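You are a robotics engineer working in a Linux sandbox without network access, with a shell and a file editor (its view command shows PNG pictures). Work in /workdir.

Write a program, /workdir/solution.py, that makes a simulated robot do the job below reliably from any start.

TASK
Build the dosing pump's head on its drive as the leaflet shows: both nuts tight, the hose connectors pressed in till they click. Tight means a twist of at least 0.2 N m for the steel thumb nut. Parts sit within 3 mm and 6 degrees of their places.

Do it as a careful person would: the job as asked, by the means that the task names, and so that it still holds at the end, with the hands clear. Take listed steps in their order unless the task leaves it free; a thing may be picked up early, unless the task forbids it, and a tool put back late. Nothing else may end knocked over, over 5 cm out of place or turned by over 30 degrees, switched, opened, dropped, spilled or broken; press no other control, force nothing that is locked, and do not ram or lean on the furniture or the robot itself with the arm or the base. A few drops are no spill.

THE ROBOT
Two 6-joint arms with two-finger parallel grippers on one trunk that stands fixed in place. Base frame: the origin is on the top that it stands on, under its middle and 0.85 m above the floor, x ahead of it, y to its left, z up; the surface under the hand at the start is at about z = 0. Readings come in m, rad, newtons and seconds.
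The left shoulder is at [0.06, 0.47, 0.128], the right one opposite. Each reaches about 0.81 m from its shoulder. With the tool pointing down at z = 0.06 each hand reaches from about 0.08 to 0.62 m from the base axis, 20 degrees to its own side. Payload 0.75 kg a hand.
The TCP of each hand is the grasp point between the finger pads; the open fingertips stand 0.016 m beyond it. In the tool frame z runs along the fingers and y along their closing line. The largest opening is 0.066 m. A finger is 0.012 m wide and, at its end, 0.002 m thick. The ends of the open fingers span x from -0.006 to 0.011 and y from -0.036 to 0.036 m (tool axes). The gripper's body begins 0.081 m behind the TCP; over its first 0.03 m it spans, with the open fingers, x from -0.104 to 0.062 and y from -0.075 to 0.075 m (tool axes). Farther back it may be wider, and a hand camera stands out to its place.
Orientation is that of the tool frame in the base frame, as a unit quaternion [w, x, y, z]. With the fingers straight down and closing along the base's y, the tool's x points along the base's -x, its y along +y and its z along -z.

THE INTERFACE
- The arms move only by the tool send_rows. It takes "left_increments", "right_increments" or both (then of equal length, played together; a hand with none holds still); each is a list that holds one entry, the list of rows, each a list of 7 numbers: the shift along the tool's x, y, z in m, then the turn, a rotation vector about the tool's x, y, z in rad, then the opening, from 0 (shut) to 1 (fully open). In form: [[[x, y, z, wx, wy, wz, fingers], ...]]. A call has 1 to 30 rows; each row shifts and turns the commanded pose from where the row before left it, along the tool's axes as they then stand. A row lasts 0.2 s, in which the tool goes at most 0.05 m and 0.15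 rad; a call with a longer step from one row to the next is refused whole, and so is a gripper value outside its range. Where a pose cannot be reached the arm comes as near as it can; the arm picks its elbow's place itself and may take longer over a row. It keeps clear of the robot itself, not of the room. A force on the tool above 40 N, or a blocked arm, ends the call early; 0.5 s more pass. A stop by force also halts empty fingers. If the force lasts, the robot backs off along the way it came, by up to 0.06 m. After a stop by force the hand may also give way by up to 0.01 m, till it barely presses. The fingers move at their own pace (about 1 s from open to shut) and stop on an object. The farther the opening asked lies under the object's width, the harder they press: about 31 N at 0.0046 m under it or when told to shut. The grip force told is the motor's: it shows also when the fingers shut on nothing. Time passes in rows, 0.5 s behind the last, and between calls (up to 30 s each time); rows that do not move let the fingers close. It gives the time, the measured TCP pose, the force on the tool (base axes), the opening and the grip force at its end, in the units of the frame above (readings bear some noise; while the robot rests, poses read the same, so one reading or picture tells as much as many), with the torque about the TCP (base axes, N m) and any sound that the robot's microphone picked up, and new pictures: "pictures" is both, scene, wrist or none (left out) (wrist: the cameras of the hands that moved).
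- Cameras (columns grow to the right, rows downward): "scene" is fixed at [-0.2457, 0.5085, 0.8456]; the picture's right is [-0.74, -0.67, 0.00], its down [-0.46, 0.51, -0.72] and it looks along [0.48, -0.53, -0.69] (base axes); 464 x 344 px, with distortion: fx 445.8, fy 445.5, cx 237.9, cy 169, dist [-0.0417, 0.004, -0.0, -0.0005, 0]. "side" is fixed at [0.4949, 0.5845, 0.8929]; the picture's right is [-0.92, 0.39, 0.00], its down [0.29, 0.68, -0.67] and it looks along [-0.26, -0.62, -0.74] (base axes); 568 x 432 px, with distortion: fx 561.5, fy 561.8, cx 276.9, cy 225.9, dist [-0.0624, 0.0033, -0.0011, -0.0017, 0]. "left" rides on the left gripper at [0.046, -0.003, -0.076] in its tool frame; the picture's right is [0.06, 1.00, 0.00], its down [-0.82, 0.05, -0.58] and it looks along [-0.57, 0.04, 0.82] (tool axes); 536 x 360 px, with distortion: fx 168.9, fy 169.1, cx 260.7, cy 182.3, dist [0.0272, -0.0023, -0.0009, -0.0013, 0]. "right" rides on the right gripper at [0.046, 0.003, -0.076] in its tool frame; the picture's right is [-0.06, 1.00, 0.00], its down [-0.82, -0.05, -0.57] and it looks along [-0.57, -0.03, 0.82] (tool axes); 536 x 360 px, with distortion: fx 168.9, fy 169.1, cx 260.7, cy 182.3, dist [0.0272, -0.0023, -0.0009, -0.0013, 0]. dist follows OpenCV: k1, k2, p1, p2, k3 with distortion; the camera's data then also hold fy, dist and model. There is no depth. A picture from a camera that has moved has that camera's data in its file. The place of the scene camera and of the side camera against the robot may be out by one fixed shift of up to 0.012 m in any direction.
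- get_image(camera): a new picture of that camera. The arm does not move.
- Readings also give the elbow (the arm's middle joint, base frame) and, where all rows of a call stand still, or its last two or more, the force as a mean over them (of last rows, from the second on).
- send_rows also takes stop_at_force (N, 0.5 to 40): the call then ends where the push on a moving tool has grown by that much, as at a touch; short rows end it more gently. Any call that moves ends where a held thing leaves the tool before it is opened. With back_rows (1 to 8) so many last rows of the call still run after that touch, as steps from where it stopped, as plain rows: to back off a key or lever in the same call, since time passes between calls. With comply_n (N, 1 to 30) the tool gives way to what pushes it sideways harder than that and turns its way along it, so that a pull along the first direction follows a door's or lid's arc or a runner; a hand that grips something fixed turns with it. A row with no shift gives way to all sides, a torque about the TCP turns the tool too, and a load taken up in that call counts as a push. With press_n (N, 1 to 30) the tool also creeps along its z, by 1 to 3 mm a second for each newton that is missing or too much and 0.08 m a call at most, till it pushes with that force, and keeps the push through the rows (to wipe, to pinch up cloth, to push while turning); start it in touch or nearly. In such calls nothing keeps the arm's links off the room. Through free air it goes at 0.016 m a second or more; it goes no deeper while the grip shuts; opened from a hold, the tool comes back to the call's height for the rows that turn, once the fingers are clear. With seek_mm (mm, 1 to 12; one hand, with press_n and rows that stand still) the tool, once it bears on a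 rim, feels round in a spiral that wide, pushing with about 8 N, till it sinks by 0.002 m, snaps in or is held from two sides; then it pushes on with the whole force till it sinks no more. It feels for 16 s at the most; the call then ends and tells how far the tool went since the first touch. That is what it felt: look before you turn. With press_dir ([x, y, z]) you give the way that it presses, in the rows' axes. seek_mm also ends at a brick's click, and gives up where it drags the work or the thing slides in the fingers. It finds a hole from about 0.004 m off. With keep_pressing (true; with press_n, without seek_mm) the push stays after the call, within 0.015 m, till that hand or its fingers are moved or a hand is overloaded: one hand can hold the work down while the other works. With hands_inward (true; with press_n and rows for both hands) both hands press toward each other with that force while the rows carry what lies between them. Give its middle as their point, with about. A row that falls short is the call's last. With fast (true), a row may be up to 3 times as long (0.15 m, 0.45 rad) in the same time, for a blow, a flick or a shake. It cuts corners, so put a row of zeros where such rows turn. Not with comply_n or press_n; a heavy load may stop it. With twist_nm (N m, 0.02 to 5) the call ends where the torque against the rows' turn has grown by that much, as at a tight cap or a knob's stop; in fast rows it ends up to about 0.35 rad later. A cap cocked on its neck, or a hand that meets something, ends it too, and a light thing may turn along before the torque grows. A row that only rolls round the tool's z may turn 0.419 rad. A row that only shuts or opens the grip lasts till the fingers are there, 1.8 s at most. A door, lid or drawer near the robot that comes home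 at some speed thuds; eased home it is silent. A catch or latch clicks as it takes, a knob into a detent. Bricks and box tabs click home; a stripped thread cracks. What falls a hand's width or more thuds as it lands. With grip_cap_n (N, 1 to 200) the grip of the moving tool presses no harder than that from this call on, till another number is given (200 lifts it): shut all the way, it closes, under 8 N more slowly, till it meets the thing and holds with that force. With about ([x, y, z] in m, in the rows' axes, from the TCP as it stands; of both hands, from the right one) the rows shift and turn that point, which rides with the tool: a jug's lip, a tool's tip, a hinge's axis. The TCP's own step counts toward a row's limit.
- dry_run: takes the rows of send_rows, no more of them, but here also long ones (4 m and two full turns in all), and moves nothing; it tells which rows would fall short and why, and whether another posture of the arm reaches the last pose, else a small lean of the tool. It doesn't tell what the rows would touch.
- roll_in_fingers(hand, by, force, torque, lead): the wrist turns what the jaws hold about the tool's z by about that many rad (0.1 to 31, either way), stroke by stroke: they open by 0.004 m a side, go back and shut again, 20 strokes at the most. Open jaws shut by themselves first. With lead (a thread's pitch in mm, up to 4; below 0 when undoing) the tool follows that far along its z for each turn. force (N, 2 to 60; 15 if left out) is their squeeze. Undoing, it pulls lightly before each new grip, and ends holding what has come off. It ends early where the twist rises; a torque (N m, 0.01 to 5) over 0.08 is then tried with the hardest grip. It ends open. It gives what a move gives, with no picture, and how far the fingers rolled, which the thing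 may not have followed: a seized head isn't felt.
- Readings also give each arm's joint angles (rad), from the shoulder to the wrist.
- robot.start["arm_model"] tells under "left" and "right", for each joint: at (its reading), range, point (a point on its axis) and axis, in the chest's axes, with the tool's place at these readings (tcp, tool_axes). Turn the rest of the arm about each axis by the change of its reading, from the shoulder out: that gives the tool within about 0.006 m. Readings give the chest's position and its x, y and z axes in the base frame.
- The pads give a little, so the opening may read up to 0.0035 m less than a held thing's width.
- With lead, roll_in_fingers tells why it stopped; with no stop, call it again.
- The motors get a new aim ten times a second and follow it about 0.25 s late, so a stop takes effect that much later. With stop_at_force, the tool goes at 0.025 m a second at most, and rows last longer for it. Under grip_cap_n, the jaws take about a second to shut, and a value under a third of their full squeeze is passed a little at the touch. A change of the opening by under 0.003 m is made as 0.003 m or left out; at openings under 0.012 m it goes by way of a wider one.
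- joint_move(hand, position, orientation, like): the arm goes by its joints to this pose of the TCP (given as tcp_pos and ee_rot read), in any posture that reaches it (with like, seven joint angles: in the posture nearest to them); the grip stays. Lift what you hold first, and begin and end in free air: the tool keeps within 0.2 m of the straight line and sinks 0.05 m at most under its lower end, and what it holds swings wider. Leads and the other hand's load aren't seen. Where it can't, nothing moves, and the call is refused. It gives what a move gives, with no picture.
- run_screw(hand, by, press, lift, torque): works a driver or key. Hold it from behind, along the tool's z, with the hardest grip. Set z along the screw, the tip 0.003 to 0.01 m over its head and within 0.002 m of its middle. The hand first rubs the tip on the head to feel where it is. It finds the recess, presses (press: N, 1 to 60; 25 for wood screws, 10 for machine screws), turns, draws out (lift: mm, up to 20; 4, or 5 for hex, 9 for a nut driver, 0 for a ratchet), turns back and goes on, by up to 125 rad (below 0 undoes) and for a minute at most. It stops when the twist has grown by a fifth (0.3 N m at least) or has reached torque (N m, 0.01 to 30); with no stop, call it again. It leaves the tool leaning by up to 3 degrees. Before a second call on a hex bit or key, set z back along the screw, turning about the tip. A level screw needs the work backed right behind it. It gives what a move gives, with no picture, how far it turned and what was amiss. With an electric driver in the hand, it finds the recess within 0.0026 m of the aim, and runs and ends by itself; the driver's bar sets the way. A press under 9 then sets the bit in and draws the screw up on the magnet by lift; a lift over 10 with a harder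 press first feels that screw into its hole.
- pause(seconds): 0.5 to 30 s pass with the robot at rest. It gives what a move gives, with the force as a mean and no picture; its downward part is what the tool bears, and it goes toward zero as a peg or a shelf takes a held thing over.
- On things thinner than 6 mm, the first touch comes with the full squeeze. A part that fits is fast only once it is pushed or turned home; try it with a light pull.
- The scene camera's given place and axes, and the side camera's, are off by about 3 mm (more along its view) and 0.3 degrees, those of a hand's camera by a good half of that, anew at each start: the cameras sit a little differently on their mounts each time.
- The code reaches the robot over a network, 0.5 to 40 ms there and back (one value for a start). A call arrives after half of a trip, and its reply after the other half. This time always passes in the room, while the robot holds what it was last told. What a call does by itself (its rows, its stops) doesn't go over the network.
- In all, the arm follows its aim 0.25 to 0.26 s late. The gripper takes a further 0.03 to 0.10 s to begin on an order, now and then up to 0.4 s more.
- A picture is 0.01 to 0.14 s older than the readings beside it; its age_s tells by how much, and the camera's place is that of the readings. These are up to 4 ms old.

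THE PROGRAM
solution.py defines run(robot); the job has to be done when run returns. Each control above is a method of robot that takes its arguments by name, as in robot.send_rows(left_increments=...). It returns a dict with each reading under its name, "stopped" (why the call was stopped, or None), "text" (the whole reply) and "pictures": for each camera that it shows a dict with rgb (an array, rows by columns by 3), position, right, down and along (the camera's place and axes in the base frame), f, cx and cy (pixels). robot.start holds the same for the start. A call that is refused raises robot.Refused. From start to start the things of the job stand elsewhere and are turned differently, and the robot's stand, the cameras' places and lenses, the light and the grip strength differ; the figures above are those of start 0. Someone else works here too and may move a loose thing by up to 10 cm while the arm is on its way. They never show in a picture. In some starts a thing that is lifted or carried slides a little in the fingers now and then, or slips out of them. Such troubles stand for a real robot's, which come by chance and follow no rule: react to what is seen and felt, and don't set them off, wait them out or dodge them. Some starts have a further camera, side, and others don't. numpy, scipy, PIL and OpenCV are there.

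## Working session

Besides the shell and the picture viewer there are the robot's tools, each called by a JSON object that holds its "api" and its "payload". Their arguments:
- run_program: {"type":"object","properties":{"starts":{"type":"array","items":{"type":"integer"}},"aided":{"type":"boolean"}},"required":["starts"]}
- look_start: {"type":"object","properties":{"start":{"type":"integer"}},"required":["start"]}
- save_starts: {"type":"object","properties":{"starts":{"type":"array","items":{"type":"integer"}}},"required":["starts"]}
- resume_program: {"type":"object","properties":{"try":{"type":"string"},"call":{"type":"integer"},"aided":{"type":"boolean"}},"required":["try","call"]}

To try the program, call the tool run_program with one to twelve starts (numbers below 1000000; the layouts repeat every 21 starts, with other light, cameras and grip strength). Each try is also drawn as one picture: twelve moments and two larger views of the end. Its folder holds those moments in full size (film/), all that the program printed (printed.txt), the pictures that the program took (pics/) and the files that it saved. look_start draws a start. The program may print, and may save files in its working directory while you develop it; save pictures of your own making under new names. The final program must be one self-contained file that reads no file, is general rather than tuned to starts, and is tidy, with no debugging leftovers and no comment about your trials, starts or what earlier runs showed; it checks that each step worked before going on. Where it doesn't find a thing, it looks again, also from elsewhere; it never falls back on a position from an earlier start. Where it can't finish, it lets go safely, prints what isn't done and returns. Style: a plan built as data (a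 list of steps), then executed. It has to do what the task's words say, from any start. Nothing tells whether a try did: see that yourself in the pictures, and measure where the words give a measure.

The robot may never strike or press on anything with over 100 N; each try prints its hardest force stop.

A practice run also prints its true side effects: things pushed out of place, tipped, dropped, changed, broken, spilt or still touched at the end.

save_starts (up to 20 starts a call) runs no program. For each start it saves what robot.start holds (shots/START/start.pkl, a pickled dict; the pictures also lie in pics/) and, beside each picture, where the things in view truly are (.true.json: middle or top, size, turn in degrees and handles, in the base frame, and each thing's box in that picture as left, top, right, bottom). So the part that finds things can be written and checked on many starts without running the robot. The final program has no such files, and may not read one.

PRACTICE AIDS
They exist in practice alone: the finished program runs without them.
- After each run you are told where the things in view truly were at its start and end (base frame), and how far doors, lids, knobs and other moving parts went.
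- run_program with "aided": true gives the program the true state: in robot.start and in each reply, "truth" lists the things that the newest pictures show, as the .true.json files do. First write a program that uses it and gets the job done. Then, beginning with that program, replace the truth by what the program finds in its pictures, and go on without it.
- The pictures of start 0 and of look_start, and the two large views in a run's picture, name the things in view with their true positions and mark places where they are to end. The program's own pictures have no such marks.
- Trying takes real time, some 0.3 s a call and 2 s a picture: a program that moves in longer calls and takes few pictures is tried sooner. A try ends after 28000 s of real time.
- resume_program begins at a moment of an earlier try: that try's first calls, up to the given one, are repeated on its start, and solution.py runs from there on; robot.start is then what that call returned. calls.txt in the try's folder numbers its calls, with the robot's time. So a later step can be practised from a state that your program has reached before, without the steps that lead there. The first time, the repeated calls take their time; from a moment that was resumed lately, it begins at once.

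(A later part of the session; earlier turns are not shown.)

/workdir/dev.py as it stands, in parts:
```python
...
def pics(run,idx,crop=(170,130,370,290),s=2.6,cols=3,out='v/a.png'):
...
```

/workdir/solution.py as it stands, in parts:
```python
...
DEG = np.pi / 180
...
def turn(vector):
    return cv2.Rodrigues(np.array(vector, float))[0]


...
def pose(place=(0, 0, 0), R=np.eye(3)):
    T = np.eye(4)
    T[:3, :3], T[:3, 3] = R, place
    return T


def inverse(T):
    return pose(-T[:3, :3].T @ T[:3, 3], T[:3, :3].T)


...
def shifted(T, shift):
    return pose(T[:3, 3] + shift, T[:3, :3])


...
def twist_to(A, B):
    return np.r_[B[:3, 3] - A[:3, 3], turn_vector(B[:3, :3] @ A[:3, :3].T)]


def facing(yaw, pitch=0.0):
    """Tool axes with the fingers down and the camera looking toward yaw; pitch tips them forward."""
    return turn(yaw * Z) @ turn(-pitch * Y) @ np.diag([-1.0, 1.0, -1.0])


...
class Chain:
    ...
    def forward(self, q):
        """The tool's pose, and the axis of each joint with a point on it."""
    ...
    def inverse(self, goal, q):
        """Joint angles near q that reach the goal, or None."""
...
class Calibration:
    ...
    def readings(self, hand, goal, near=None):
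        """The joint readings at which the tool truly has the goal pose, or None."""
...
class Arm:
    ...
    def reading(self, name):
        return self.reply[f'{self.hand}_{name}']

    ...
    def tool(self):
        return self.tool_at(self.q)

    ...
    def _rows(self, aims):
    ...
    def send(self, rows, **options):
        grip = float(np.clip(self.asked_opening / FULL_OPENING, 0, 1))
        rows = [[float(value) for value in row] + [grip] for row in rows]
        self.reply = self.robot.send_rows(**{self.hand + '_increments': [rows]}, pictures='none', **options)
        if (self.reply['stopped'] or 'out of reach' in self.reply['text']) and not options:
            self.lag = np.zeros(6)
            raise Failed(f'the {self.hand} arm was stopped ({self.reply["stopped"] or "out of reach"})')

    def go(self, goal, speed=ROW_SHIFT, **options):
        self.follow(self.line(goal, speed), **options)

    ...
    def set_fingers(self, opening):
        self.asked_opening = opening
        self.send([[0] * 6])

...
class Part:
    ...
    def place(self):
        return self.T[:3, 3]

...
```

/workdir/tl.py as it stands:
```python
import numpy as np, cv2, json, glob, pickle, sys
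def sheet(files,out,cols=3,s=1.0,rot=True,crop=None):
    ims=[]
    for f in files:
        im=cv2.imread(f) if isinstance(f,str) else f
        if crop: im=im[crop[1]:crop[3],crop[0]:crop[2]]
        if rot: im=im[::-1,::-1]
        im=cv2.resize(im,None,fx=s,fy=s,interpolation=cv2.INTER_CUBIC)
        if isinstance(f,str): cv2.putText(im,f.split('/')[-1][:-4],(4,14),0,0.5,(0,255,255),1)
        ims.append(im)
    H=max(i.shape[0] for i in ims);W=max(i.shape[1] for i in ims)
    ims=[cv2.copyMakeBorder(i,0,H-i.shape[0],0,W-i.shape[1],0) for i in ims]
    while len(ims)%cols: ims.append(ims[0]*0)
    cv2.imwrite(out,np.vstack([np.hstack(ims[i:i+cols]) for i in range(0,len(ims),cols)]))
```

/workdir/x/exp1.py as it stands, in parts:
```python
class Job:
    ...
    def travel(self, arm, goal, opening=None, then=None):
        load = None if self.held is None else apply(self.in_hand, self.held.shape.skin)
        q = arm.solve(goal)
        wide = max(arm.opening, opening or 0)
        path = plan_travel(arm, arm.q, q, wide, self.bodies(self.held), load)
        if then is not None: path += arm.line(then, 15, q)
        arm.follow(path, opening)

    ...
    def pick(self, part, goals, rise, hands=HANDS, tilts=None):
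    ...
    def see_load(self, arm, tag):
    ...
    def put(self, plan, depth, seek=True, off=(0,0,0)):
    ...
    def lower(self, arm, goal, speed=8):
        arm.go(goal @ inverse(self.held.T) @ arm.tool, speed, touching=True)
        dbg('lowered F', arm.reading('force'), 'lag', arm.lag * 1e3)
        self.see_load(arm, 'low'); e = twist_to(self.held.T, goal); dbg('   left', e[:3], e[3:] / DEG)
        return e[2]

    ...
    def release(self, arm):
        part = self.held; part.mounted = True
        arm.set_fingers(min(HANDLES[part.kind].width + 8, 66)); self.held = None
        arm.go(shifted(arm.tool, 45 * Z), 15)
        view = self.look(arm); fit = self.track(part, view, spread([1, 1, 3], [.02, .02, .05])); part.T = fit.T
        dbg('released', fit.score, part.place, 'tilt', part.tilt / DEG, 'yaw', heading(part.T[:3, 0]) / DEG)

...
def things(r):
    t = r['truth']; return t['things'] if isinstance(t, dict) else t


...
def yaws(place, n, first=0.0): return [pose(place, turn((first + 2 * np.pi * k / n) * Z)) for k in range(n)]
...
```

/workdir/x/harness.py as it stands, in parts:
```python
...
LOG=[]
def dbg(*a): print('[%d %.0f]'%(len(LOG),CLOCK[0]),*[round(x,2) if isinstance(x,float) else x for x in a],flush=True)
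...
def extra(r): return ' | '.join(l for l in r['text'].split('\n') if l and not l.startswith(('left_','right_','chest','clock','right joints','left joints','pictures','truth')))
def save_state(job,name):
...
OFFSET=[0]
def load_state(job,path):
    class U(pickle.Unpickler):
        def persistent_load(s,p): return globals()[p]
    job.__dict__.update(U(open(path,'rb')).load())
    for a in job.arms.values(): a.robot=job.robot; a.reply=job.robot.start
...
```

```bash
cd /workdir && cat x/harness.py x/exp1.py x/m1.py dev.py
```

```text
# ---- development harness
import pickle, time, os, sys, traceback
np.set_printoptions(precision=2, suppress=True, linewidth=200)
LOG=[]
def dbg(*a): print('[%d %.0f]'%(len(LOG),CLOCK[0]),*[round(x,2) if isinstance(x,float) else x for x in a],flush=True)
CLOCK=[0]
class Logged:
    def __init__(s,robot): s._r=robot; s.start=robot.start; s.Refused=robot.Refused; s.truth=robot.start.get('truth')
    def __getattr__(s,name):
        def call(**k):
            t=time.time(); r=getattr(s._r,name)(**k); CLOCK[0]=r.get('clock',CLOCK[0])
            c=dict(r); c['pictures']={n:{**p,'rgb':cv2.imencode('.png',p['rgb'])[1]} for n,p in r.get('pictures',{}).items()}
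            LOG.append((name,k,c,time.time()-t)); return r
        return call
def extra(r): return ' | '.join(l for l in r['text'].split('\n') if l and not l.startswith(('left_','right_','chest','clock','right joints','left joints','pictures','truth')))
def save_state(job,name):
    robots=[(a,a.robot,a.reply) for a in job.arms.values()]
    for a,_,r in robots: a.robot=None; a.reply={k:v for k,v in r.items() if k!='pictures'}
    d={k:v for k,v in job.__dict__.items() if k not in('robot','views')}
    import io
    class P(pickle.Pickler):
        def persistent_id(s,o):
            if isinstance(o,type) and o.__name__ in('Arm','Part','Calibration','Chain','Transfer'): return o.__name__
    with open(f'state_{name}.pkl','wb') as f: P(f).dump(d)
    for a,rb,r in robots: a.robot=rb; a.reply=r
    dbg('== state',name,'call',len(LOG)+OFFSET[0])
OFFSET=[0]
def load_state(job,path):
    class U(pickle.Unpickler):
        def persistent_load(s,p): return globals()[p]
    job.__dict__.update(U(open(path,'rb')).load())
    for a in job.arms.values(): a.robot=job.robot; a.reply=job.robot.start
def run(robot):
    r=Logged(robot); t=time.time()
    try: main(r)
    except Exception: traceback.print_exc(file=sys.stdout)
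    finally:
        pickle.dump((r.start,LOG),open('log.pkl','wb')); print('real',round(time.time()-t),'in calls',round(sum(l[3] for l in LOG)),'pictures',sum(l[0]=='get_image' for l in LOG),round(sum(l[3] for l in LOG if l[0]=='get_image')))


class Job:
    def __init__(self, robot):
        self.robot = robot
        self.calibration = Calibration(robot.start)
        self.arms = {hand: Arm(robot, hand, self.calibration) for hand in HANDS}
        self.parts, self.held, self.in_hand = [], None, None
        self.leaflet = None

    def bodies(self, *but):
        return [(ROOM, self.calibration.base), (STATION, np.eye(4)), (LEAFLET, self.leaflet)] + [p.body for p in self.parts if p not in but]

    def look(self, arm):
        if self.held: self.held.T = arm.tool @ self.in_hand
        blockers = [p.body for p in self.parts]
        view, score = self.calibration.locate(arm.hand, arm.q, arm.picture(), arm.opening, blockers, unloaded=self.held is None)
        view.tool = view.T @ inverse(self.calibration.mount(arm.hand))
        view.score = score
        return view

    def track(self, part, view, prior, reaches=(6, 4, 2.5, 1.5)):
        return fit_shape(part.shape, part.T, [view], prior, reaches, [(STATION, np.eye(4))] + [p.body for p in self.parts if p is not part])

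    def travel(self, arm, goal, opening=None, then=None):
        load = None if self.held is None else apply(self.in_hand, self.held.shape.skin)
        q = arm.solve(goal)
        wide = max(arm.opening, opening or 0)
        path = plan_travel(arm, arm.q, q, wide, self.bodies(self.held), load)
        if then is not None: path += arm.line(then, 15, q)
        arm.follow(path, opening)

    def park(self, busy):
        for h, arm in self.arms.items():
            goal = self.calibration.base @ pose((330, 330 if h == 'left' else -380, 250), facing(0))
            if arm is not busy and length(arm.tool[:3, 3] - goal[:3, 3]) > 30: self.travel(arm, goal)

    def retruth(self, part):
        new = [p for p in from_truth(self, things(self.robot.get_image(camera='scene'))) if p.kind == part.kind and all(length(p.place - o.place) > 12 for o in self.parts if o is not part)]
        if new: part.T = min(new, key=lambda p: length(p.place - part.place)).T
        dbg('retruth', len(new), part.place)

    def pick(self, part, goals, rise, hands=HANDS, tilts=None):
        for attempt in range(3):
            t=time.process_time()
            if part.kind == 'connector': part.T = upright_roll(part.T)
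            plan = plan_transfer([self.arms[h] for h in hands], part, goals, rise, self.bodies(part), tilts or HANDLES[part.kind].tilts)
            arm = plan.arm; self.park(arm); grip = part.T @ plan.grip
            dbg('plan', part.kind, arm.hand, 'cost', plan.cost, 'q', arm.solve(grip), arm.solve(plan.goal @ plan.grip), round(time.process_time()-t,1))
            self.travel(arm, shifted(grip, -APPROACH * grip[:3, 2]), plan.opening)
            view = self.look(arm)
            fit = self.track(part, view, spread([4, 4, .5], [.02, .02, .1]), (10, 6, 4, 2.5, 1.5))
            if part.kind == 'connector':
                fits = [fit_shape(part.shape, part.T @ pose(R=turn(a * X)), [view], spread([4, 4, 1], [.1, .1, .1]), (8, 6, 4, 2.5, 1.5), [(STATION, np.eye(4))]) for a in (0, np.pi)]
                dbg('ends', [f.score for f in fits]); fit = max(fits, key=lambda f: f.score)
                if fit is fits[1] and fit.score > .4:
                    part.T = upright_roll(fit.T); continue
                fit.T = upright_roll(fit.T)
            e = twist_to(part.T, fit.T); dbg('hover', view.score, 'fit', fit.score, fit.count, e[:3], e[3:] / DEG)
            if fit.score > .4: break
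            self.retruth(part)
        part.T = fit.T
        arm.go(part.T @ plan.grip, 15)
        for k in range(4):
            view = self.look(arm)
            fit = self.track(part, view, spread([1, 1, .3], [.01, .01, .03]), (3, 2, 1.5)); part.T = fit.T
            e = twist_to(view.tool, part.T @ plan.grip); dbg('down', view.score, 'fit', fit.score, fit.count, 'err', e[:3], e[3:] / DEG, 'vis-read', twist_to(arm.tool, view.tool)[:3])
            if length(e[:3]) < 1.6 or k == 3: break
            arm.go(nudged(arm.tool, e))
        arm.set_fingers(0)
        self.held, self.in_hand = part, inverse(view.tool) @ part.T
        dbg('grip', arm.opening, arm.reading('grasp_force'))
        self.centre_load(plan)
        arm.go(shifted(arm.tool, 30 * Z), 15)
        self.see_load(arm, 'lifted')
        return plan

    def centre_load(self, plan):
        c = apply(self.in_hand, np.array(HANDLES[self.held.kind].centre, float))
        self.in_hand = shifted(self.in_hand, -c[1] * Y)

    def see_load(self, arm, tag):
        view = self.look(arm); part = self.held; part.T = view.tool @ self.in_hand
        R = np.kron(np.eye(2), view.tool[:3, :3])
        fit = fit_shape(part.shape, part.T, [view], R @ spread([1.5, .5, 1], [.03, .06, .05]) @ R.T, (5, 3, 2, 1.5), [(STATION, np.eye(4))] + [p.body for p in self.parts if p is not part], HANDLES[part.kind].centre)
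        new = inverse(view.tool) @ fit.T; e = twist_to(self.in_hand, new); d = twist_to(arm.tool, view.tool)
        dbg(tag, 'st', view.score, 'fit', fit.score, fit.count, 'slip', e[:3], e[3:] / DEG, 'vis-read', d[:3], 'at', fit.T[:3, 3], 'tilt', angle(fit.T[:3,2],Z)/DEG)
        self.in_hand, part.T = new, fit.T
        return view

    def put(self, plan, depth, seek=True, off=(0,0,0)):
        arm, part = plan.arm, self.held
        over = shifted(plan.goal, (depth + 4) * Z + off)
        self.travel(arm, shifted(over, 20 * Z) @ inverse(self.in_hand), then=over @ inverse(self.in_hand))
        for k in range(4):
            self.see_load(arm, 'over')
            if part.kind in ROUND: over = pose(over[:3, 3], swing(part.T[:3, 2], Z) @ part.T[:3, :3])
            e = twist_to(part.T, over); dbg('   err', e[:3], e[3:] / DEG)
            if length(e[:2]) < .8 and length(e[3:]) < 1.5 * DEG or k == 3: break
            arm.go(over @ inverse(part.T) @ arm.tool)
        return over

    def lower(self, arm, goal, speed=8):
        arm.go(goal @ inverse(self.held.T) @ arm.tool, speed, touching=True)
        dbg('lowered F', arm.reading('force'), 'lag', arm.lag * 1e3)
        self.see_load(arm, 'low'); e = twist_to(self.held.T, goal); dbg('   left', e[:3], e[3:] / DEG)
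        return e[2]

    def seek(self, arm, n=10, mm=3):
        arm.send([[0] * 6] * 2, press_n=n, seek_mm=mm, press_dir=list(map(float, -arm.tool[2, :3])))
        dbg('seek', extra(arm.reply)); arm.lag = arm._play(arm.q)[0]
        self.see_load(arm, 'sought')

    def release(self, arm):
        part = self.held; part.mounted = True
        arm.set_fingers(min(HANDLES[part.kind].width + 8, 66)); self.held = None
        arm.go(shifted(arm.tool, 45 * Z), 15)
        view = self.look(arm); fit = self.track(part, view, spread([1, 1, 3], [.02, .02, .05])); part.T = fit.T
        dbg('released', fit.score, part.place, 'tilt', part.tilt / DEG, 'yaw', heading(part.T[:3, 0]) / DEG)

    def mount(self, part, goals, depth, hands=HANDS, enter=7, release=True, tilts=None):
        plan = self.pick(part, goals, depth + 24, hands, tilts); arm = plan.arm
        over = self.put(plan, depth)
        seat = pose(plan.goal[:3, 3], over[:3, :3])
        for k in range(6):
            left = self.lower(arm, shifted(seat, (depth - enter) * Z), 4)
            if left > -enter + 2.5 or not release: break
            arm.go(over @ inverse(part.T) @ arm.tool); self.see_load(arm, 'again')
        if not release: return arm, seat
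        for k in range(2):
            if self.lower(arm, seat, 10) > -3: break
        self.release(arm)

def things(r):
    t = r['truth']; return t['things'] if isinstance(t, dict) else t


def from_truth(job, things):
    B = job.calibration.base; out = []
    for t in things:
        kind = {'pump rotor': 'rotor', 'rotor disc': 'disc', 'pump roller': 'roller', 'steel thumb nut': 'nut', 'tube cassette': 'cassette', 'pump cover': 'cover', 'hose connector': 'connector'}.get(t['name'])
        if not kind: continue
        c = np.array(t['centre']) * 1000; foot = t['foot_top_z'][0] * 1000; yaw = t['yaw'] * DEG; R = turn(yaw * Z)
        if kind in ('rotor', 'disc'): c[2] = foot + 4.4
        if kind in ('cassette', 'cover'): c[2] = foot; R = turn((yaw + np.pi / 2) * Z)
        if kind == 'cassette': c += 8 * R[:, 0]
        if kind in ('nut','roller') and 10 < t['tilt'] < 170: R = R @ turn(t['tilt'] * DEG * Y)
        if kind == 'connector': R = R @ turn(np.pi / 2 * Y)
        if not any(p.kind == kind and length(p.place - apply(B, c)) < 5 for p in out): out.append(Part(kind, B @ pose(c, R)))
    return out

def yaws(place, n, first=0.0): return [pose(place, turn((first + 2 * np.pi * k / n) * Z)) for k in range(n)]
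def begin(job, robot):
    cal = job.calibration; truth = robot.start['truth']; truth = truth['things'] if isinstance(truth, dict) else truth
    d = [t for t in truth if t['name'] == 'pump drive'][0]; yaw = (d['yaw'] + 90) * DEG
    cal.set_station(np.array(d['centre']) * 1000 + 5 * turn(yaw * Z)[:, 0], yaw)
    for h in HANDS: cal.check_mount(h, robot.start['pictures'][h])
    job.parts = from_truth(job, truth)
    job.leaflet = cal.base @ pose((461 if abs(d['centre'][1]+.087)<.001 and d['centre'][0]<.324 else 487, -28, 0), turn(27 * DEG * Y) @ np.array([[0, 0, -1], [-1, 0, 0], [0, 1, 0.]]))
    for h, x, y, yw in [('left', 230, 60, -30), ('left', 330, 220, -20), ('right', 350, -260, 20), ('right', 300, -120, 60)]:
        arm = job.arms[h]; job.travel(arm, cal.base @ pose((x, y, 215), facing(yw * DEG))); view = job.look(arm); dbg('survey', view.score)
    fit = fit_shape(SHAFT, np.eye(4), [view], spread([.3, .3, .1], [1e-3, 1e-3, .3]), (3, 2, 1.5)); dbg('shaft', fit.score, fit.count, heading(fit.T[:3, 0]) / DEG)
    return heading(fit.T[:3, 0])
def get(job, kind): return min((p for p in job.parts if p.kind == kind and not p.mounted), key=lambda p: length(p.place))

def upright_roll(T):
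    z = T[:3, 2]; y = unit(np.cross(Z, z)); return pose(T[:3, 3], np.c_[np.cross(y, z), y, z])
def choose(job, kind, goalsets, rise, tilts=None, flat=True):
    best = None
    for part in [p for p in job.parts if p.kind == kind and not p.mounted and (not flat or p.tilt < .3)]:
        for i, goals in enumerate(goalsets):
            plan = plan_transfer(list(job.arms.values()), part, goals, rise, job.bodies(part), tilts or HANDLES[kind].tilts)
            if plan and (not best or plan.cost < best[0].cost): best = plan, part, i
            if plan: break
    return best[1], best[2]
def main(robot):
    job = Job.__new__(Job); job.robot = robot; OFFSET[0] = 224
    load_state(job, '/workdir/runs/015_start4/state_nut.pkl')
    arm, nut = job.arms['right'], job.held; job.held = None
    def tell(tag, look=True):
        r = arm.reply; dbg(tag, extra(r), 'q6', arm.q[5], 'T', r['right_wrist_torque'], 'F', r['right_force'], 'grip', arm.opening, arm.reading('grasp_force'), 'tool', arm.tool[:3, 3], 'lag', arm.lag * 1e3)
        if look:
            view = job.look(arm); fit = job.track(nut, view, spread([.5, .5, 2], [.005] * 3), (4, 2.5, 1.5)); nut.T = pose(fit.T[:3, 3])
            dbg('    nut', view.score, fit.score, nut.place, [(t['centre'][2], t['yaw']) for t in things(LOG[-1][2]) if 'nut' in t['name'] and t['centre'][2] > .1])
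    def regrip():
        arm.asked_opening = 34; arm.roll(-2.85, .41, [[0] * 6])
        T = arm.tool; arm.go(pose((0, -49, 137.5), swing(T[:3, 2], -Z) @ T[:3, :3]))
        arm.set_fingers(0); assert abs(arm.opening - 25) < 3
    turned = 0
    for k in range(14):
        if arm.q[5] > 2.5: regrip()
        step = .4 if turned < 28 else .1; q6 = arm.q[5]
        free = arm.roll(min(2.85, q6 + 29 * step), step, twist_nm=.25); turned += arm.q[5] - q6; tell('stroke %.1f' % turned, turned > 28)
        if not free: break
    save_state(job, 'down')
    arm.send([[0] * 6] * 3); tell('rest', False)
    for t in (.25, .4):
        if arm.q[5] > 2.2: regrip()
        arm.roll(arm.q[5] + .58, .02, twist_nm=t); tell('tighten %s' % t)
    for k in range(5):
        arm.send([[0, 0, 0, 0, 0, .02]] + [[0] * 6] * 2); tell('step', False)
    tell('end')
    nut.T = pose((0, -49, 122.7))
    save_state(job, 'turned'); nut.mounted = True
    arm.set_fingers(36); arm.lag = np.zeros(6); arm.go(shifted(arm.tool, 40 * Z), 15)
    con = min((p for p in job.parts if p.kind == 'connector'), key=lambda p: p.place[1])
    arm, seat = job.mount(con, yaws((-52, -46, 117), 24), 10, ['right'], enter=6, release=False); save_state(job, 'plug')
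    for n in (8, 16, 25):
        arm.send([[0] * 6] * 8, press_n=n, press_dir=list(map(float, -arm.tool[2, :3]))); dbg('press', n, extra(arm.reply), arm.reading('force')); job.see_load(arm, 'pressed')
    job.release(arm)
"""dev helpers: loads the solution's modules as one namespace"""
import glob,pickle,json,sys,time,os
import numpy as np, cv2
from tl import sheet
np.set_printoptions(precision=2,suppress=True,linewidth=200)
for _f in sorted(glob.glob('/workdir/s/[0-9]*.py')): exec(compile(open(_f).read(),_f,'exec'))
def overlay(view,items,s=2,crop=None,label=''):
    im=cv2.resize(view.image[:,:,::-1].clip(0,255).astype(np.uint8),None,fx=s,fy=s,interpolation=cv2.INTER_CUBIC)
    for i,(shape,T) in enumerate(items):
        m=view.match(shape,T,[b for j,b in enumerate(items) if j!=i],2)
        if not m: continue
        P,px,n,w=m; uv=view.project(apply(T,P)); r=((px-uv)*n).sum(1)
        for u,ok in zip((uv+.5)*s-.5,(abs(r)<.8)&(w>.3)): cv2.circle(im,(int(round(u[0])),int(round(u[1]))),int(s>=3),(0,255,0) if ok else (0,0,255),-1)
    if crop is not None:
        u=view.project(np.array(crop[0],float))*s; im=cv2.getRectSubPix(im,(crop[1],crop[2]),(float(u[0]),float(u[1])))
    im=im[::-1,::-1].copy(); cv2.putText(im,label,(4,14),0,.5,(0,255,255),1); return im
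def load(run):
    st,L=pickle.load(open(glob.glob(f'/workdir/runs/{run}*/log.pkl')[0] if not os.path.exists(run) else run,'rb'))
    for l in L:
        for p in l[2].get('pictures',{}).values(): p['rgb']=cv2.imdecode(p['rgb'],1)
    return st,L
def pics(run,idx,crop=(170,130,370,290),s=2.6,cols=3,out='v/a.png'):
    st,L=load(run); ims=[]
    for i in idx:
        while not L[i-1][2].get('pictures'): i-=1
        im=list(L[i-1][2]['pictures'].values())[0]['rgb'][::-1,::-1,::-1]
        if crop: im=im[crop[1]:crop[3],crop[0]:crop[2]]
        im=cv2.resize(im,None,fx=s,fy=s,interpolation=cv2.INTER_CUBIC); cv2.putText(im,str(i),(4,14),0,.5,(0,255,255),1); ims.append(im)
    sheet(ims,out,cols,1,rot=False)
```

```bash
cd /workdir && python - <<'E'
import re
s=open('x/exp1.py').read()
s=s.replace("if kind == 'connector': R = R @ turn(np.pi / 2 * Y)","if kind == 'connector': R = R @ turn(np.pi / 2 * X)")
s=s.replace("R = R @ turn(t['tilt'] * DEG * Y)","R = R @ turn(t['tilt'] * DEG * X)")
open('x/exp1.py','w').write(s)
E
cat > x/m4.py <<'E'
def main(robot):
    job = Job.__new__(Job); job.robot = robot; OFFSET[0] = 269
    load_state(job, '/workdir/runs/017_start4/state_turned.pkl')
    arm = job.arms['right']
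    for p in job.parts:
        if p.kind == 'nut' and p.place[2] > 100: p.mounted = True
        if p.kind == 'connector': p.T = pose(p.place, turn(np.pi / 2 * Z) @ p.T[:3, :3]); dbg(p.place, p.T[:3, 2])
    arm.set_fingers(36); arm.lag = np.zeros(6); arm.go(shifted(arm.tool, 40 * Z), 15)
    con = min((p for p in job.parts if p.kind == 'connector'), key=lambda p: p.place[1])
    plan = job.pick(con, yaws((-52, -46, 117), 24), 34, ['right'])
    over = job.put(plan, 10); job.plan = plan; job.over = over; save_state(job, 'over')
    seat = pose(plan.goal[:3, 3], over[:3, :3])
    for k in range(4):
        left = job.lower(arm, shifted(seat, 4 * Z), 4); dbg(extra(arm.reply), arm.opening)
        dbg([(t['centre'], t['tilt']) for t in things(LOG[-1][2]) if 'conn' in t['name'] and t['centre'][2] > .1])
        if left > -4.5: break
        arm.go(over @ inverse(con.T) @ arm.tool); job.see_load(arm, 'again')
    save_state(job, 'plug')
    for n in (8, 16, 25):
        arm.send([[0] * 6] * 8, press_n=n, press_dir=list(map(float, -arm.tool[2, :3]))); dbg('press', n, extra(arm.reply), arm.reading('force')); job.see_load(arm, 'pressed')
        dbg([(t['centre'], t['tilt']) for t in things(LOG[-1][2]) if 'conn' in t['name'] and t['centre'][2] > .1])
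    job.release(arm)
E
cat s/[0-9]*.py x/harness.py x/exp1.py x/m4.py > solution.py; python -c "import ast;ast.parse(open('solution.py').read())"; grep -n "" runs/017_start4/calls.txt | sed -n 40,50p; grep "== state" runs/017_start4/printed.txt
```

```text
40:40 55.0 s send_rows
41:41 55.1 s get_image
42:42 56.1 s send_rows
43:43 57.4 s send_rows
44:44 57.4 s get_image
45:45 60.5 s send_rows
46:46 60.5 s get_image
47:47 61.7 s send_rows
48:48 61.7 s get_image
49:49 62.7 s send_rows
50:50 62.7 s get_image
[34 320] == state down call 258
[45 338] == state turned call 269
[71 363] == state plug call 295
```

```bash
cd /workdir && wc -l runs/017_start4/calls.txt; sed -n '222,226p;266,272p' runs/017_start4/calls.txt
```

```text
304 runs/017_start4/calls.txt
222 240.5 s get_image
223 241.9 s send_rows
224 241.9 s get_image
225 243.4 s send_rows
226 247.2 s send_rows
266 336.2 s send_rows
267 337.4 s send_rows
268 338.5 s send_rows
269 338.5 s get_image
270 339.5 s send_rows
271 341.1 s send_rows
272 345.2 s send_rows
```

{"api": "resume_program", "payload": {"try": "017_start4", "call": 269, "aided": true}}

```text
start 4: the program ran to its end; ended at 365 s after 24 calls; force stops 1, the hardest at 40 N; side effects: pump cassette is still touched; pump barb0 is still touched; picture: runs/018_start4/film.png
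truly, at the start (base frame, m): pump drive middle [0.325, -0.09, 0.067], turned -90.0 degrees; pump rotor middle [0.408, -0.218, 0.025], turned 14.0 degrees; pump roller middle [0.352, -0.312, 0.017], turned -118.0 degrees; pump roller middle [0.465, -0.059, 0.009], turned 25.0 degrees; pump roller middle [0.32, -0.199, 0.017], turned -160.0 degrees; pump roller middle [0.317, -0.379, 0.017], turned -136.0 degrees; rotor disc middle [0.412, -0.318, 0.013], turned 85.0 degrees; tube cassette middle [0.393, 0.135, 0.038], turned -62.0 degrees; pump cover middle [0.187, 0.14, 0.021], turned 60.0 degrees; steel thumb nut middle [0.165, -0.189, 0.008], turned 145.0 degrees; hose connector middle [0.274, -0.366, 0.015], turned -4.0 degrees; steel thumb nut middle [0.177, -0.031, 0.011], turned 126.0 degrees; hose connector middle [0.271, -0.322, 0.015], turned 25.0 degrees; water bottle cap middle [0.52, 0.49, 0.164], turned -85.0 degrees; small beaker middle [0.39, 0.495, 0.034], turned -120.0 degrees; lab beaker middle [0.38, 0.39, 0.048], turned -70.0 degrees
truly, at the end (base frame, m): pump drive middle [0.324, -0.091, 0.067], turned -91.0 degrees; pump rotor middle [0.329, -0.091, 0.088], turned -1.0 degrees; pump roller middle [0.309, -0.091, 0.089], turned 135.0 degrees; rotor disc middle [0.329, -0.091, 0.102], turned 90.0 degrees; tube cassette middle [0.322, -0.091, 0.1], turned -91.0 degrees; pump cover middle [0.33, -0.091, 0.122], turned 89.0 degrees; steel thumb nut middle [0.329, -0.14, 0.123], turned 87.0 degrees; hose connector middle [0.279, -0.136, 0.123], turned -140.0 degrees; steel thumb nut middle [0.177, -0.03, 0.011], turned 128.0 degrees; hose connector middle [0.271, -0.322, 0.015], turned 25.0 degrees; pump kit board middle [0.31, -0.09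, 0.01], turned -90.0 degrees; tube stopper middle [0.221, 0.457, 0.107], turned -93.0 degrees; lab beaker middle [0.38, 0.39, 0.048], turned -70.0 degrees; tube stopper middle [0.222, 0.481, 0.107], turned -90.0 degrees; blank tube middle [0.222, 0.377, 0.055], turned -90.0 degrees; glass test tube middle [0.247, 0.428, 0.055], turned -90.0 degrees
54] over st 0.7 fit 0.81 34 slip [-0.13  0.23 -0.03] [ 0.05 -0.37 -0.15] vis-read [-0.34 -0.46 -1.51] at [-56.66 -45.05 129.52] tilt 0.63
[11 354]    err [ 4.66 -0.95  1.48] [ 0.56  0.27 -0.  ]
[13 355] over st 0.69 fit 0.8 33 slip [-0.1   0.11  0.05] [-0.1   0.02  0.3 ] vis-read [-0.48 -0.53 -1.93] at [-50.43 -46.8  131.25] tilt 0.35
[13 355]    err [-1.57  0.8  -0.25] [-0.29 -0.19 -0.  ]
[15 356] over st 0.7 fit 0.81 33 slip [-0.01 -0.   -0.01] [ 0.08 -0.37 -0.25] vis-read [-0.38 -0.52 -1.72] at [-52.47 -46.27 131.08] tilt 0.5
[15 356]    err [ 0.47  0.27 -0.08] [-0.11  0.48 -0.  ]
[15 356] == state over call 284
[16 358] lowered F [-1.1, 0.8, 5.0] lag [-5.19 -0.78  5.09  6.9  -5.41 -4.62]
[17 358] low st 0.7 fit 0.77 29 slip [-0.02  0.02 -0.15] [-0.05 -0.51  0.14] vis-read [-0.37 -0.51 -1.67] at [-50.98 -43.8  125.22] tilt 1.29
[17 358]    left [-1.02 -2.2  -4.22] [-0.84  0.98 -0.09]
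[17 358]  12.2
[17 358] [([0.278, -0.136, 0.124], 3)]
[17 358] == state plug call 286
[18 360] press 8  [-1.5, 0.1, 10.7]
[19 360] pressed st 0.7 fit 0.77 27 slip [-0.02  0.02 -0.04] [ 0.01 -0.35 -0.02] vis-read [-0.36 -0.52 -1.57] at [-50.79 -43.53 122.96] tilt 1.86
[19 360] [([0.278, -0.136, 0.122], 4)]
[20 362] press 16  [-5.7, -8.1, 18.8]
[21 362] pressed st 0.7 fit 0.79 28 slip [-0.28 -0.07  0.01] [ 0.08  0.14 -0.25] vis-read [-0.38 -0.66 -2.12] at [-49.37 -42.23 122.54] tilt 2.71
[21 362] [([0.279, -0.136, 0.122], 9)]
[22 364] press 25  [-7.6, -11.3, 28.5]
[23 364] pressed st 0.68 fit 0.37 16 slip [0.04 0.06 0.02] [ 0.08  0.01 -0.25] vis-read [-0.44 -0.66 -1.96] at [-46.27 -40.66 118.37] tilt 4.07
[23 364] [([0.28, -0.135, 0.122], 13)]
Traceback (most recent call last):
  File "solution.py", line 1056, in run
    try: main(r)
         ~~~~^^^
  File "solution.py", line 1256, in main
    job.release(arm)
    ~~~~~~~~~~~^^^^^
  File "solution.py", line 1175, in release
    arm.set_fingers(min(HANDLES[part.kind].width + 8, 66)); self.held = None
    ~~~~~~~~~~~~~~~^^^^^^^^^^^^^^^^^^^^^^^^^^^^^^^^^^^^^^^
  File "solution.py", line 808, in set_fingers
    self.send([[0] * 6])
    ~~~~~~~~~^^^^^^^^^^^
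  File "solution.py", line 790, in send
    raise Failed(f'the {self.hand} arm was stopped ({self.reply["stopped"] or "out of reach"})')
<run_path>.Failed: the right arm was stopped (stopped in row 1 (right hand): the force on the tool passed its limit at 40 N (the readings are from after the stop); the commanded pose is now the measured one)
real 77 in calls 76 pictures 10 9
```

```bash
cd /workdir && head -20 runs/018_start4/printed.txt | cut -c1-260; python -c "
from dev import *
pics('018',[4,6,8,15,17,19,21,23],crop=(190,140,350,280),s=3,cols=4)"
```

```text
[0 0] [ -56. -276.   15.] [0.07 1.   0.  ]
[0 0] [ -59. -232.   15.] [-0.42  0.91  0.  ]
[2 341] plan connector right cost 10.23 q [ 0.82  0.26  2.17 -0.4   1.34 -0.41] [ 1.25 -0.15  2.33 -1.09  0.57  1.62] 0.4
[4 345] ends [0.7950214320556445, 0.6184962902003598]
[4 345] hover 0.94 fit 0.8 55 [0.27 0.38 0.07] [ 1.9  -0.22 -5.12]
[6 346] down 0.97 fit 0.76 53 err [-0.22 -0.61 -1.03] [-0.13  0.29 -0.08] vis-read [-0.02 -0.42  0.09]
[7 347] grip 12.2 32.7
[9 349] lifted st 0.93 fit 0.73 34 slip [-0.09  0.19 -0.11] [-0.05  0.22  0.17] vis-read [-0.49 -0.33 -0.03] at [ -53.95 -274.49   43.54] tilt 88.29
[11 354] over st 0.7 fit 0.81 34 slip [-0.13  0.23 -0.03] [ 0.05 -0.37 -0.15] vis-read [-0.34 -0.46 -1.51] at [-56.66 -45.05 129.52] tilt 0.63
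[11 354]    err [ 4.66 -0.95  1.48] [ 0.56  0.27 -0.  ]
[13 355] over st 0.69 fit 0.8 33 slip [-0.1   0.11  0.05] [-0.1   0.02  0.3 ] vis-read [-0.48 -0.53 -1.93] at [-50.43 -46.8  131.25] tilt 0.35
[13 355]    err [-1.57  0.8  -0.25] [-0.29 -0.19 -0.  ]
[15 356] over st 0.7 fit 0.81 33 slip [-0.01 -0.   -0.01] [ 0.08 -0.37 -0.25] vis-read [-0.38 -0.52 -1.72] at [-52.47 -46.27 131.08] tilt 0.5
[15 356]    err [ 0.47  0.27 -0.08] [-0.11  0.48 -0.  ]
[15 356] == state over call 284
[16 358] lowered F [-1.1, 0.8, 5.0] lag [-5.19 -0.78  5.09  6.9  -5.41 -4.62]
[17 358] low st 0.7 fit 0.77 29 slip [-0.02  0.02 -0.15] [-0.05 -0.51  0.14] vis-read [-0.37 -0.51 -1.67] at [-50.98 -43.8  125.22] tilt 1.29
[17 358]    left [-1.02 -2.2  -4.22] [-0.84  0.98 -0.09]
[17 358]  12.2
[17 358] [([0.278, -0.136, 0.124], 3)]
```

View /workdir/v/a.png

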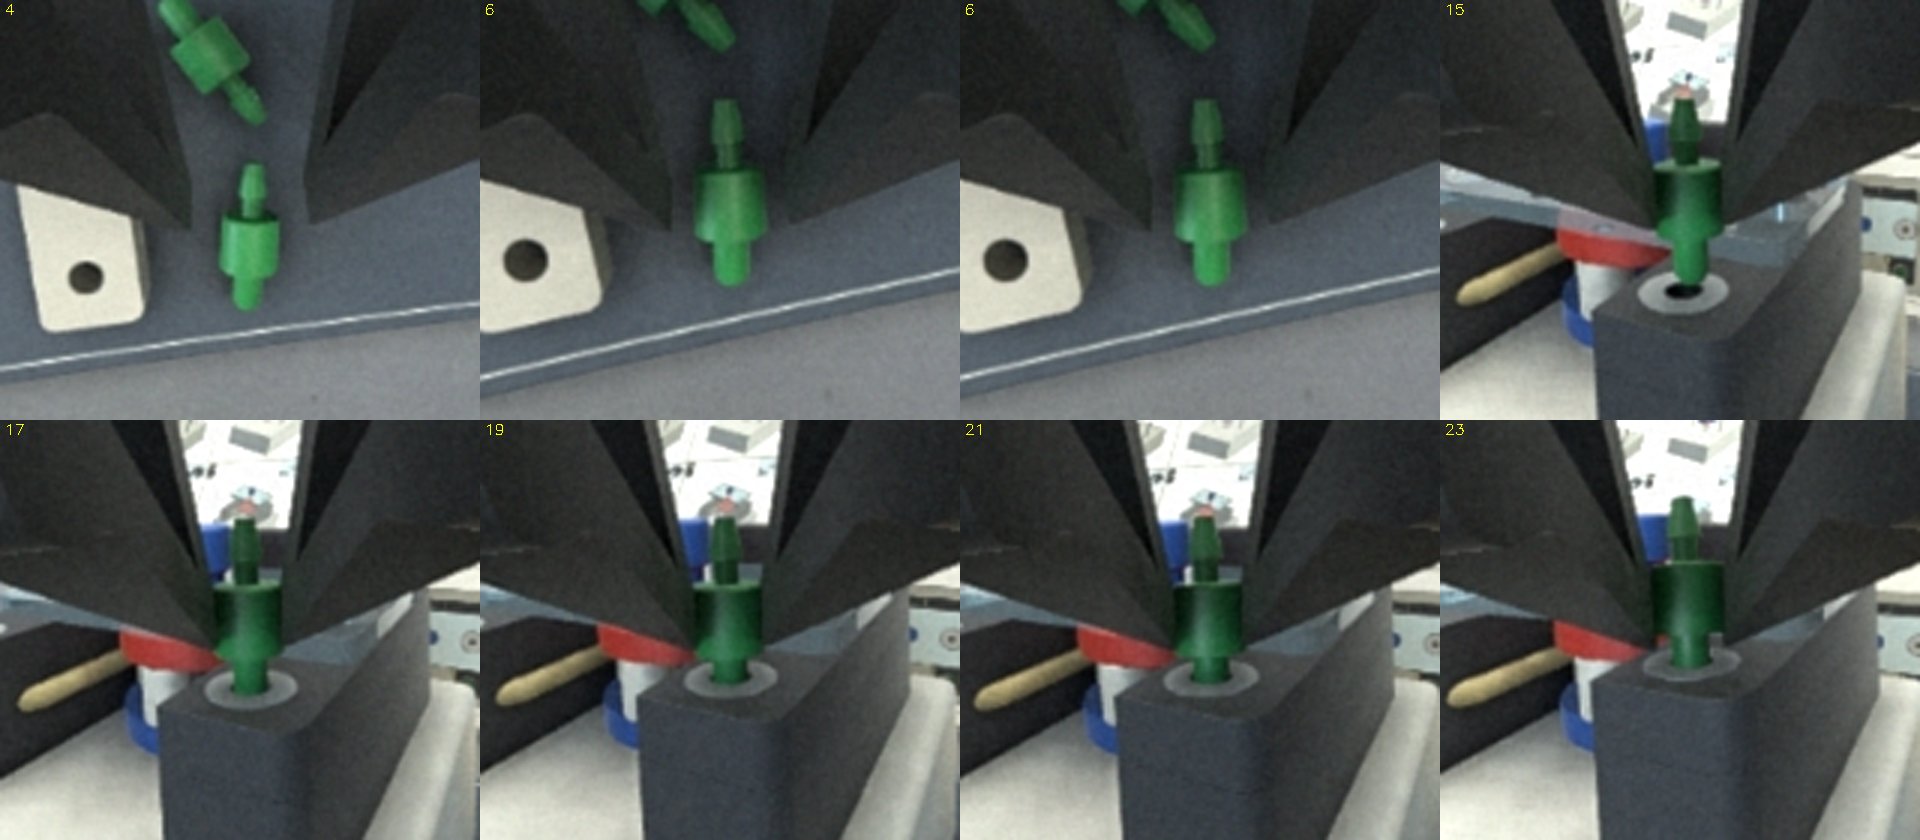

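View /workdir/runs/018_start4/film.png

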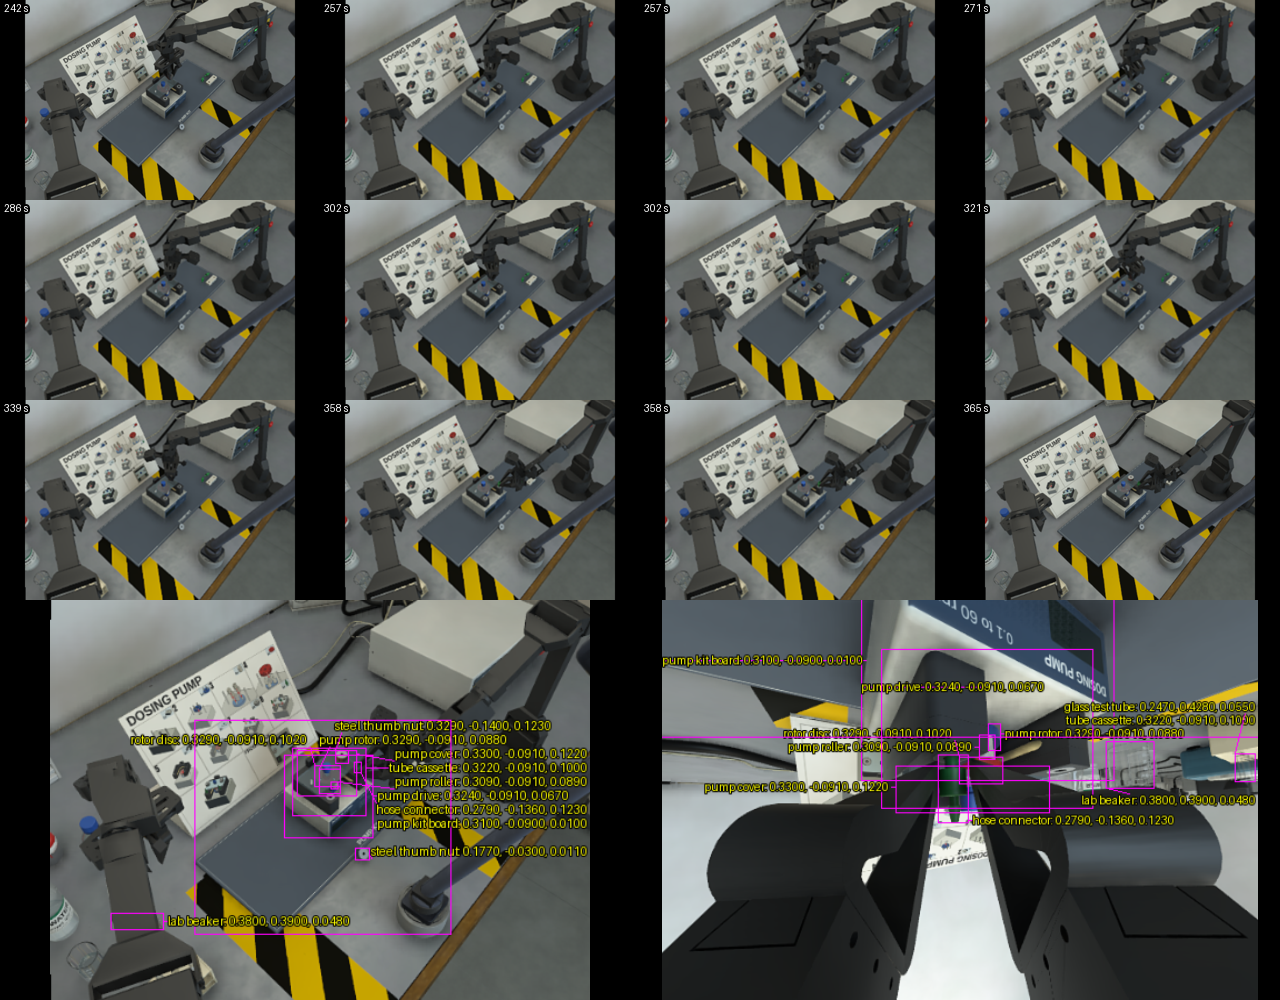

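```bash
cd /workdir
cat > x/m4.py <<'E'
def main(robot):
    job = Job.__new__(Job); job.robot = robot; OFFSET[0] = 269
    load_state(job, '/workdir/runs/017_start4/state_turned.pkl')
    arm = job.arms['right']
    for p in job.parts:
        if p.kind == 'nut' and p.place[2] > 100: p.mounted = True
        if p.kind == 'connector': p.T = pose(p.place, turn(np.pi / 2 * Z) @ p.T[:3, :3]); dbg(p.place, p.T[:3, 2])
    arm.set_fingers(36); arm.lag = np.zeros(6); arm.go(shifted(arm.tool, 40 * Z), 15)
    data = []
    for R in (facing(30 * DEG), facing(-20 * DEG, 30 * DEG)):
        T = pose((20, -170, 8) - 18 * R[:, 2] + 2 * Z, R)
        job.travel(arm, shifted(T, 30 * Z), 0, T)
        q0, lag0 = arm.q, arm.lag.copy(); aim = q0 + lag0
        for d in [(0,0,-5),(0,0,-10),(0,0,-15),(0,0,-20),(8,0,-20),(-8,0,-20),(0,0,-20),(0,15,-20),(0,-15,-20),(0,0,-20),(0,0,-10),(0,0,0)]:
            new = job.calibration.readings('right', shifted(T, d), q0) + lag0
            arm.send(arm._rows([arm.chain.forward(a)[0] for a in (aim, new)]) + [[0] * 6] * 2); aim = new
            data.append((arm.q, aim - arm.q, np.r_[arm.reading('force'), arm.reading('wrist_torque')], arm.tool))
            dbg(d, 'lag', (aim - arm.q) * 1e3, 'W', data[-1][2], 'tool', twist_to(T, arm.tool)[:3])
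        arm.lag = aim - arm.q; arm.go(shifted(arm.tool, 30 * Z))
    pickle.dump(data, open('stiff.pkl', 'wb'))
E
cat s/[0-9]*.py x/harness.py x/exp1.py x/m4.py > solution.py
```

```text
(no output)
```

{"api": "resume_program", "payload": {"try": "017_start4", "call": 269, "aided": true}}

```text
start 4: the program ran to its end; ended at 348 s after 7 calls; force stops 1, the hardest at 48 N; side effects: pump board is still touched; picture: runs/019_start4/film.png
truly, at the start (base frame, m): pump drive middle [0.325, -0.09, 0.067], turned -90.0 degrees; pump rotor middle [0.408, -0.218, 0.025], turned 14.0 degrees; pump roller middle [0.352, -0.312, 0.017], turned -118.0 degrees; pump roller middle [0.465, -0.059, 0.009], turned 25.0 degrees; pump roller middle [0.32, -0.199, 0.017], turned -160.0 degrees; pump roller middle [0.317, -0.379, 0.017], turned -136.0 degrees; rotor disc middle [0.412, -0.318, 0.013], turned 85.0 degrees; tube cassette middle [0.393, 0.135, 0.038], turned -62.0 degrees; pump cover middle [0.187, 0.14, 0.021], turned 60.0 degrees; steel thumb nut middle [0.165, -0.189, 0.008], turned 145.0 degrees; hose connector middle [0.274, -0.366, 0.015], turned -4.0 degrees; steel thumb nut middle [0.177, -0.031, 0.011], turned 126.0 degrees; hose connector middle [0.271, -0.322, 0.015], turned 25.0 degrees; water bottle cap middle [0.52, 0.49, 0.164], turned -85.0 degrees; small beaker middle [0.39, 0.495, 0.034], turned -120.0 degrees; lab beaker middle [0.38, 0.39, 0.048], turned -70.0 degrees
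truly, at the end (base frame, m): pump drive middle [0.324, -0.091, 0.067], turned -91.0 degrees; pump rotor middle [0.329, -0.091, 0.088], turned -1.0 degrees; pump roller middle [0.309, -0.091, 0.089], turned 135.0 degrees; rotor disc middle [0.329, -0.091, 0.102], turned 90.0 degrees; tube cassette middle [0.322, -0.091, 0.1], turned -91.0 degrees; pump cover middle [0.33, -0.091, 0.122], turned 89.0 degrees; steel thumb nut middle [0.329, -0.14, 0.123], turned 87.0 degrees; hose connector middle [0.275, -0.365, 0.015], turned -4.0 degrees; steel thumb nut middle [0.177, -0.03, 0.011], turned 127.0 degrees; hose connector middle [0.271, -0.322, 0.015], turned 25.0 degrees; pump kit board middle [0.31, -0.09, 0.01], turned -90.0 degrees; tube stopper middle [0.221, 0.457, 0.107], turned -93.0 degrees; lab beaker middle [0.38, 0.39, 0.048], turned -70.0 degrees; tube stopper middle [0.222, 0.481, 0.107], turned -90.0 degrees; blank tube middle [0.222, 0.377, 0.055], turned -90.0 degrees; glass test tube middle [0.247, 0.428, 0.055], turned -90.0 degrees
[0 0] [ -56. -276.   15.] [0.07 1.   0.  ]
[0 0] [ -59. -232.   15.] [-0.42  0.91  0.  ]
[4 345] (0, 0, -5) lag [ 5.34  2.41 -3.35  2.72 -0.31  2.22] W [-2.2  -3.    7.    0.1  -0.05  0.03] tool [ 0.63 -0.99 -3.91]
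[5 346] (0, 0, -10) lag [  5.34  12.95   1.81   2.72 -16.04   2.22] W [-3.4  -3.4  17.1  -0.19  0.35  0.03] tool [ 0.63 -0.99 -3.91]
[6 347] (0, 0, -15) lag [  5.34  23.71   4.7    2.72 -31.71   2.22] W [-9.   -8.   31.8  -0.44  0.63  0.01] tool [ 0.   -1.44 -4.39]
Traceback (most recent call last):
  File "solution.py", line 1056, in run
    try: main(r)
         ~~~~^^^
  File "solution.py", line 1250, in main
    arm.send(arm._rows([arm.chain.forward(a)[0] for a in (aim, new)]) + [[0] * 6] * 2); aim = new
    ~~~~~~~~^^^^^^^^^^^^^^^^^^^^^^^^^^^^^^^^^^^^^^^^^^^^^^^^^^^^^^^^^^^^^^^^^^^^^^^^^^
  File "solution.py", line 790, in send
    raise Failed(f'the {self.hand} arm was stopped ({self.reply["stopped"] or "out of reach"})')
<run_path>.Failed: the right arm was stopped (stopped in row 3 (right hand): the force on the tool passed its limit at 48 N (the readings are from after the stop); the commanded pose is now the measured one)
real 21 in calls 21 pictures 0 0
```

```bash
cd /workdir && sed -i 's/for d in \[(0,0,-5).*$/for d in [(0,0,-5),(0,0,-8),(0,0,-11),(6,0,-11),(-6,0,-11),(0,0,-11),(0,8,-11),(0,-8,-11),(0,0,-11),(0,0,-5),(0,0,0)]:/' x/m4.py && cat s/[0-9]*.py x/harness.py x/exp1.py x/m4.py > solution.py
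```

```text
(no output)
```

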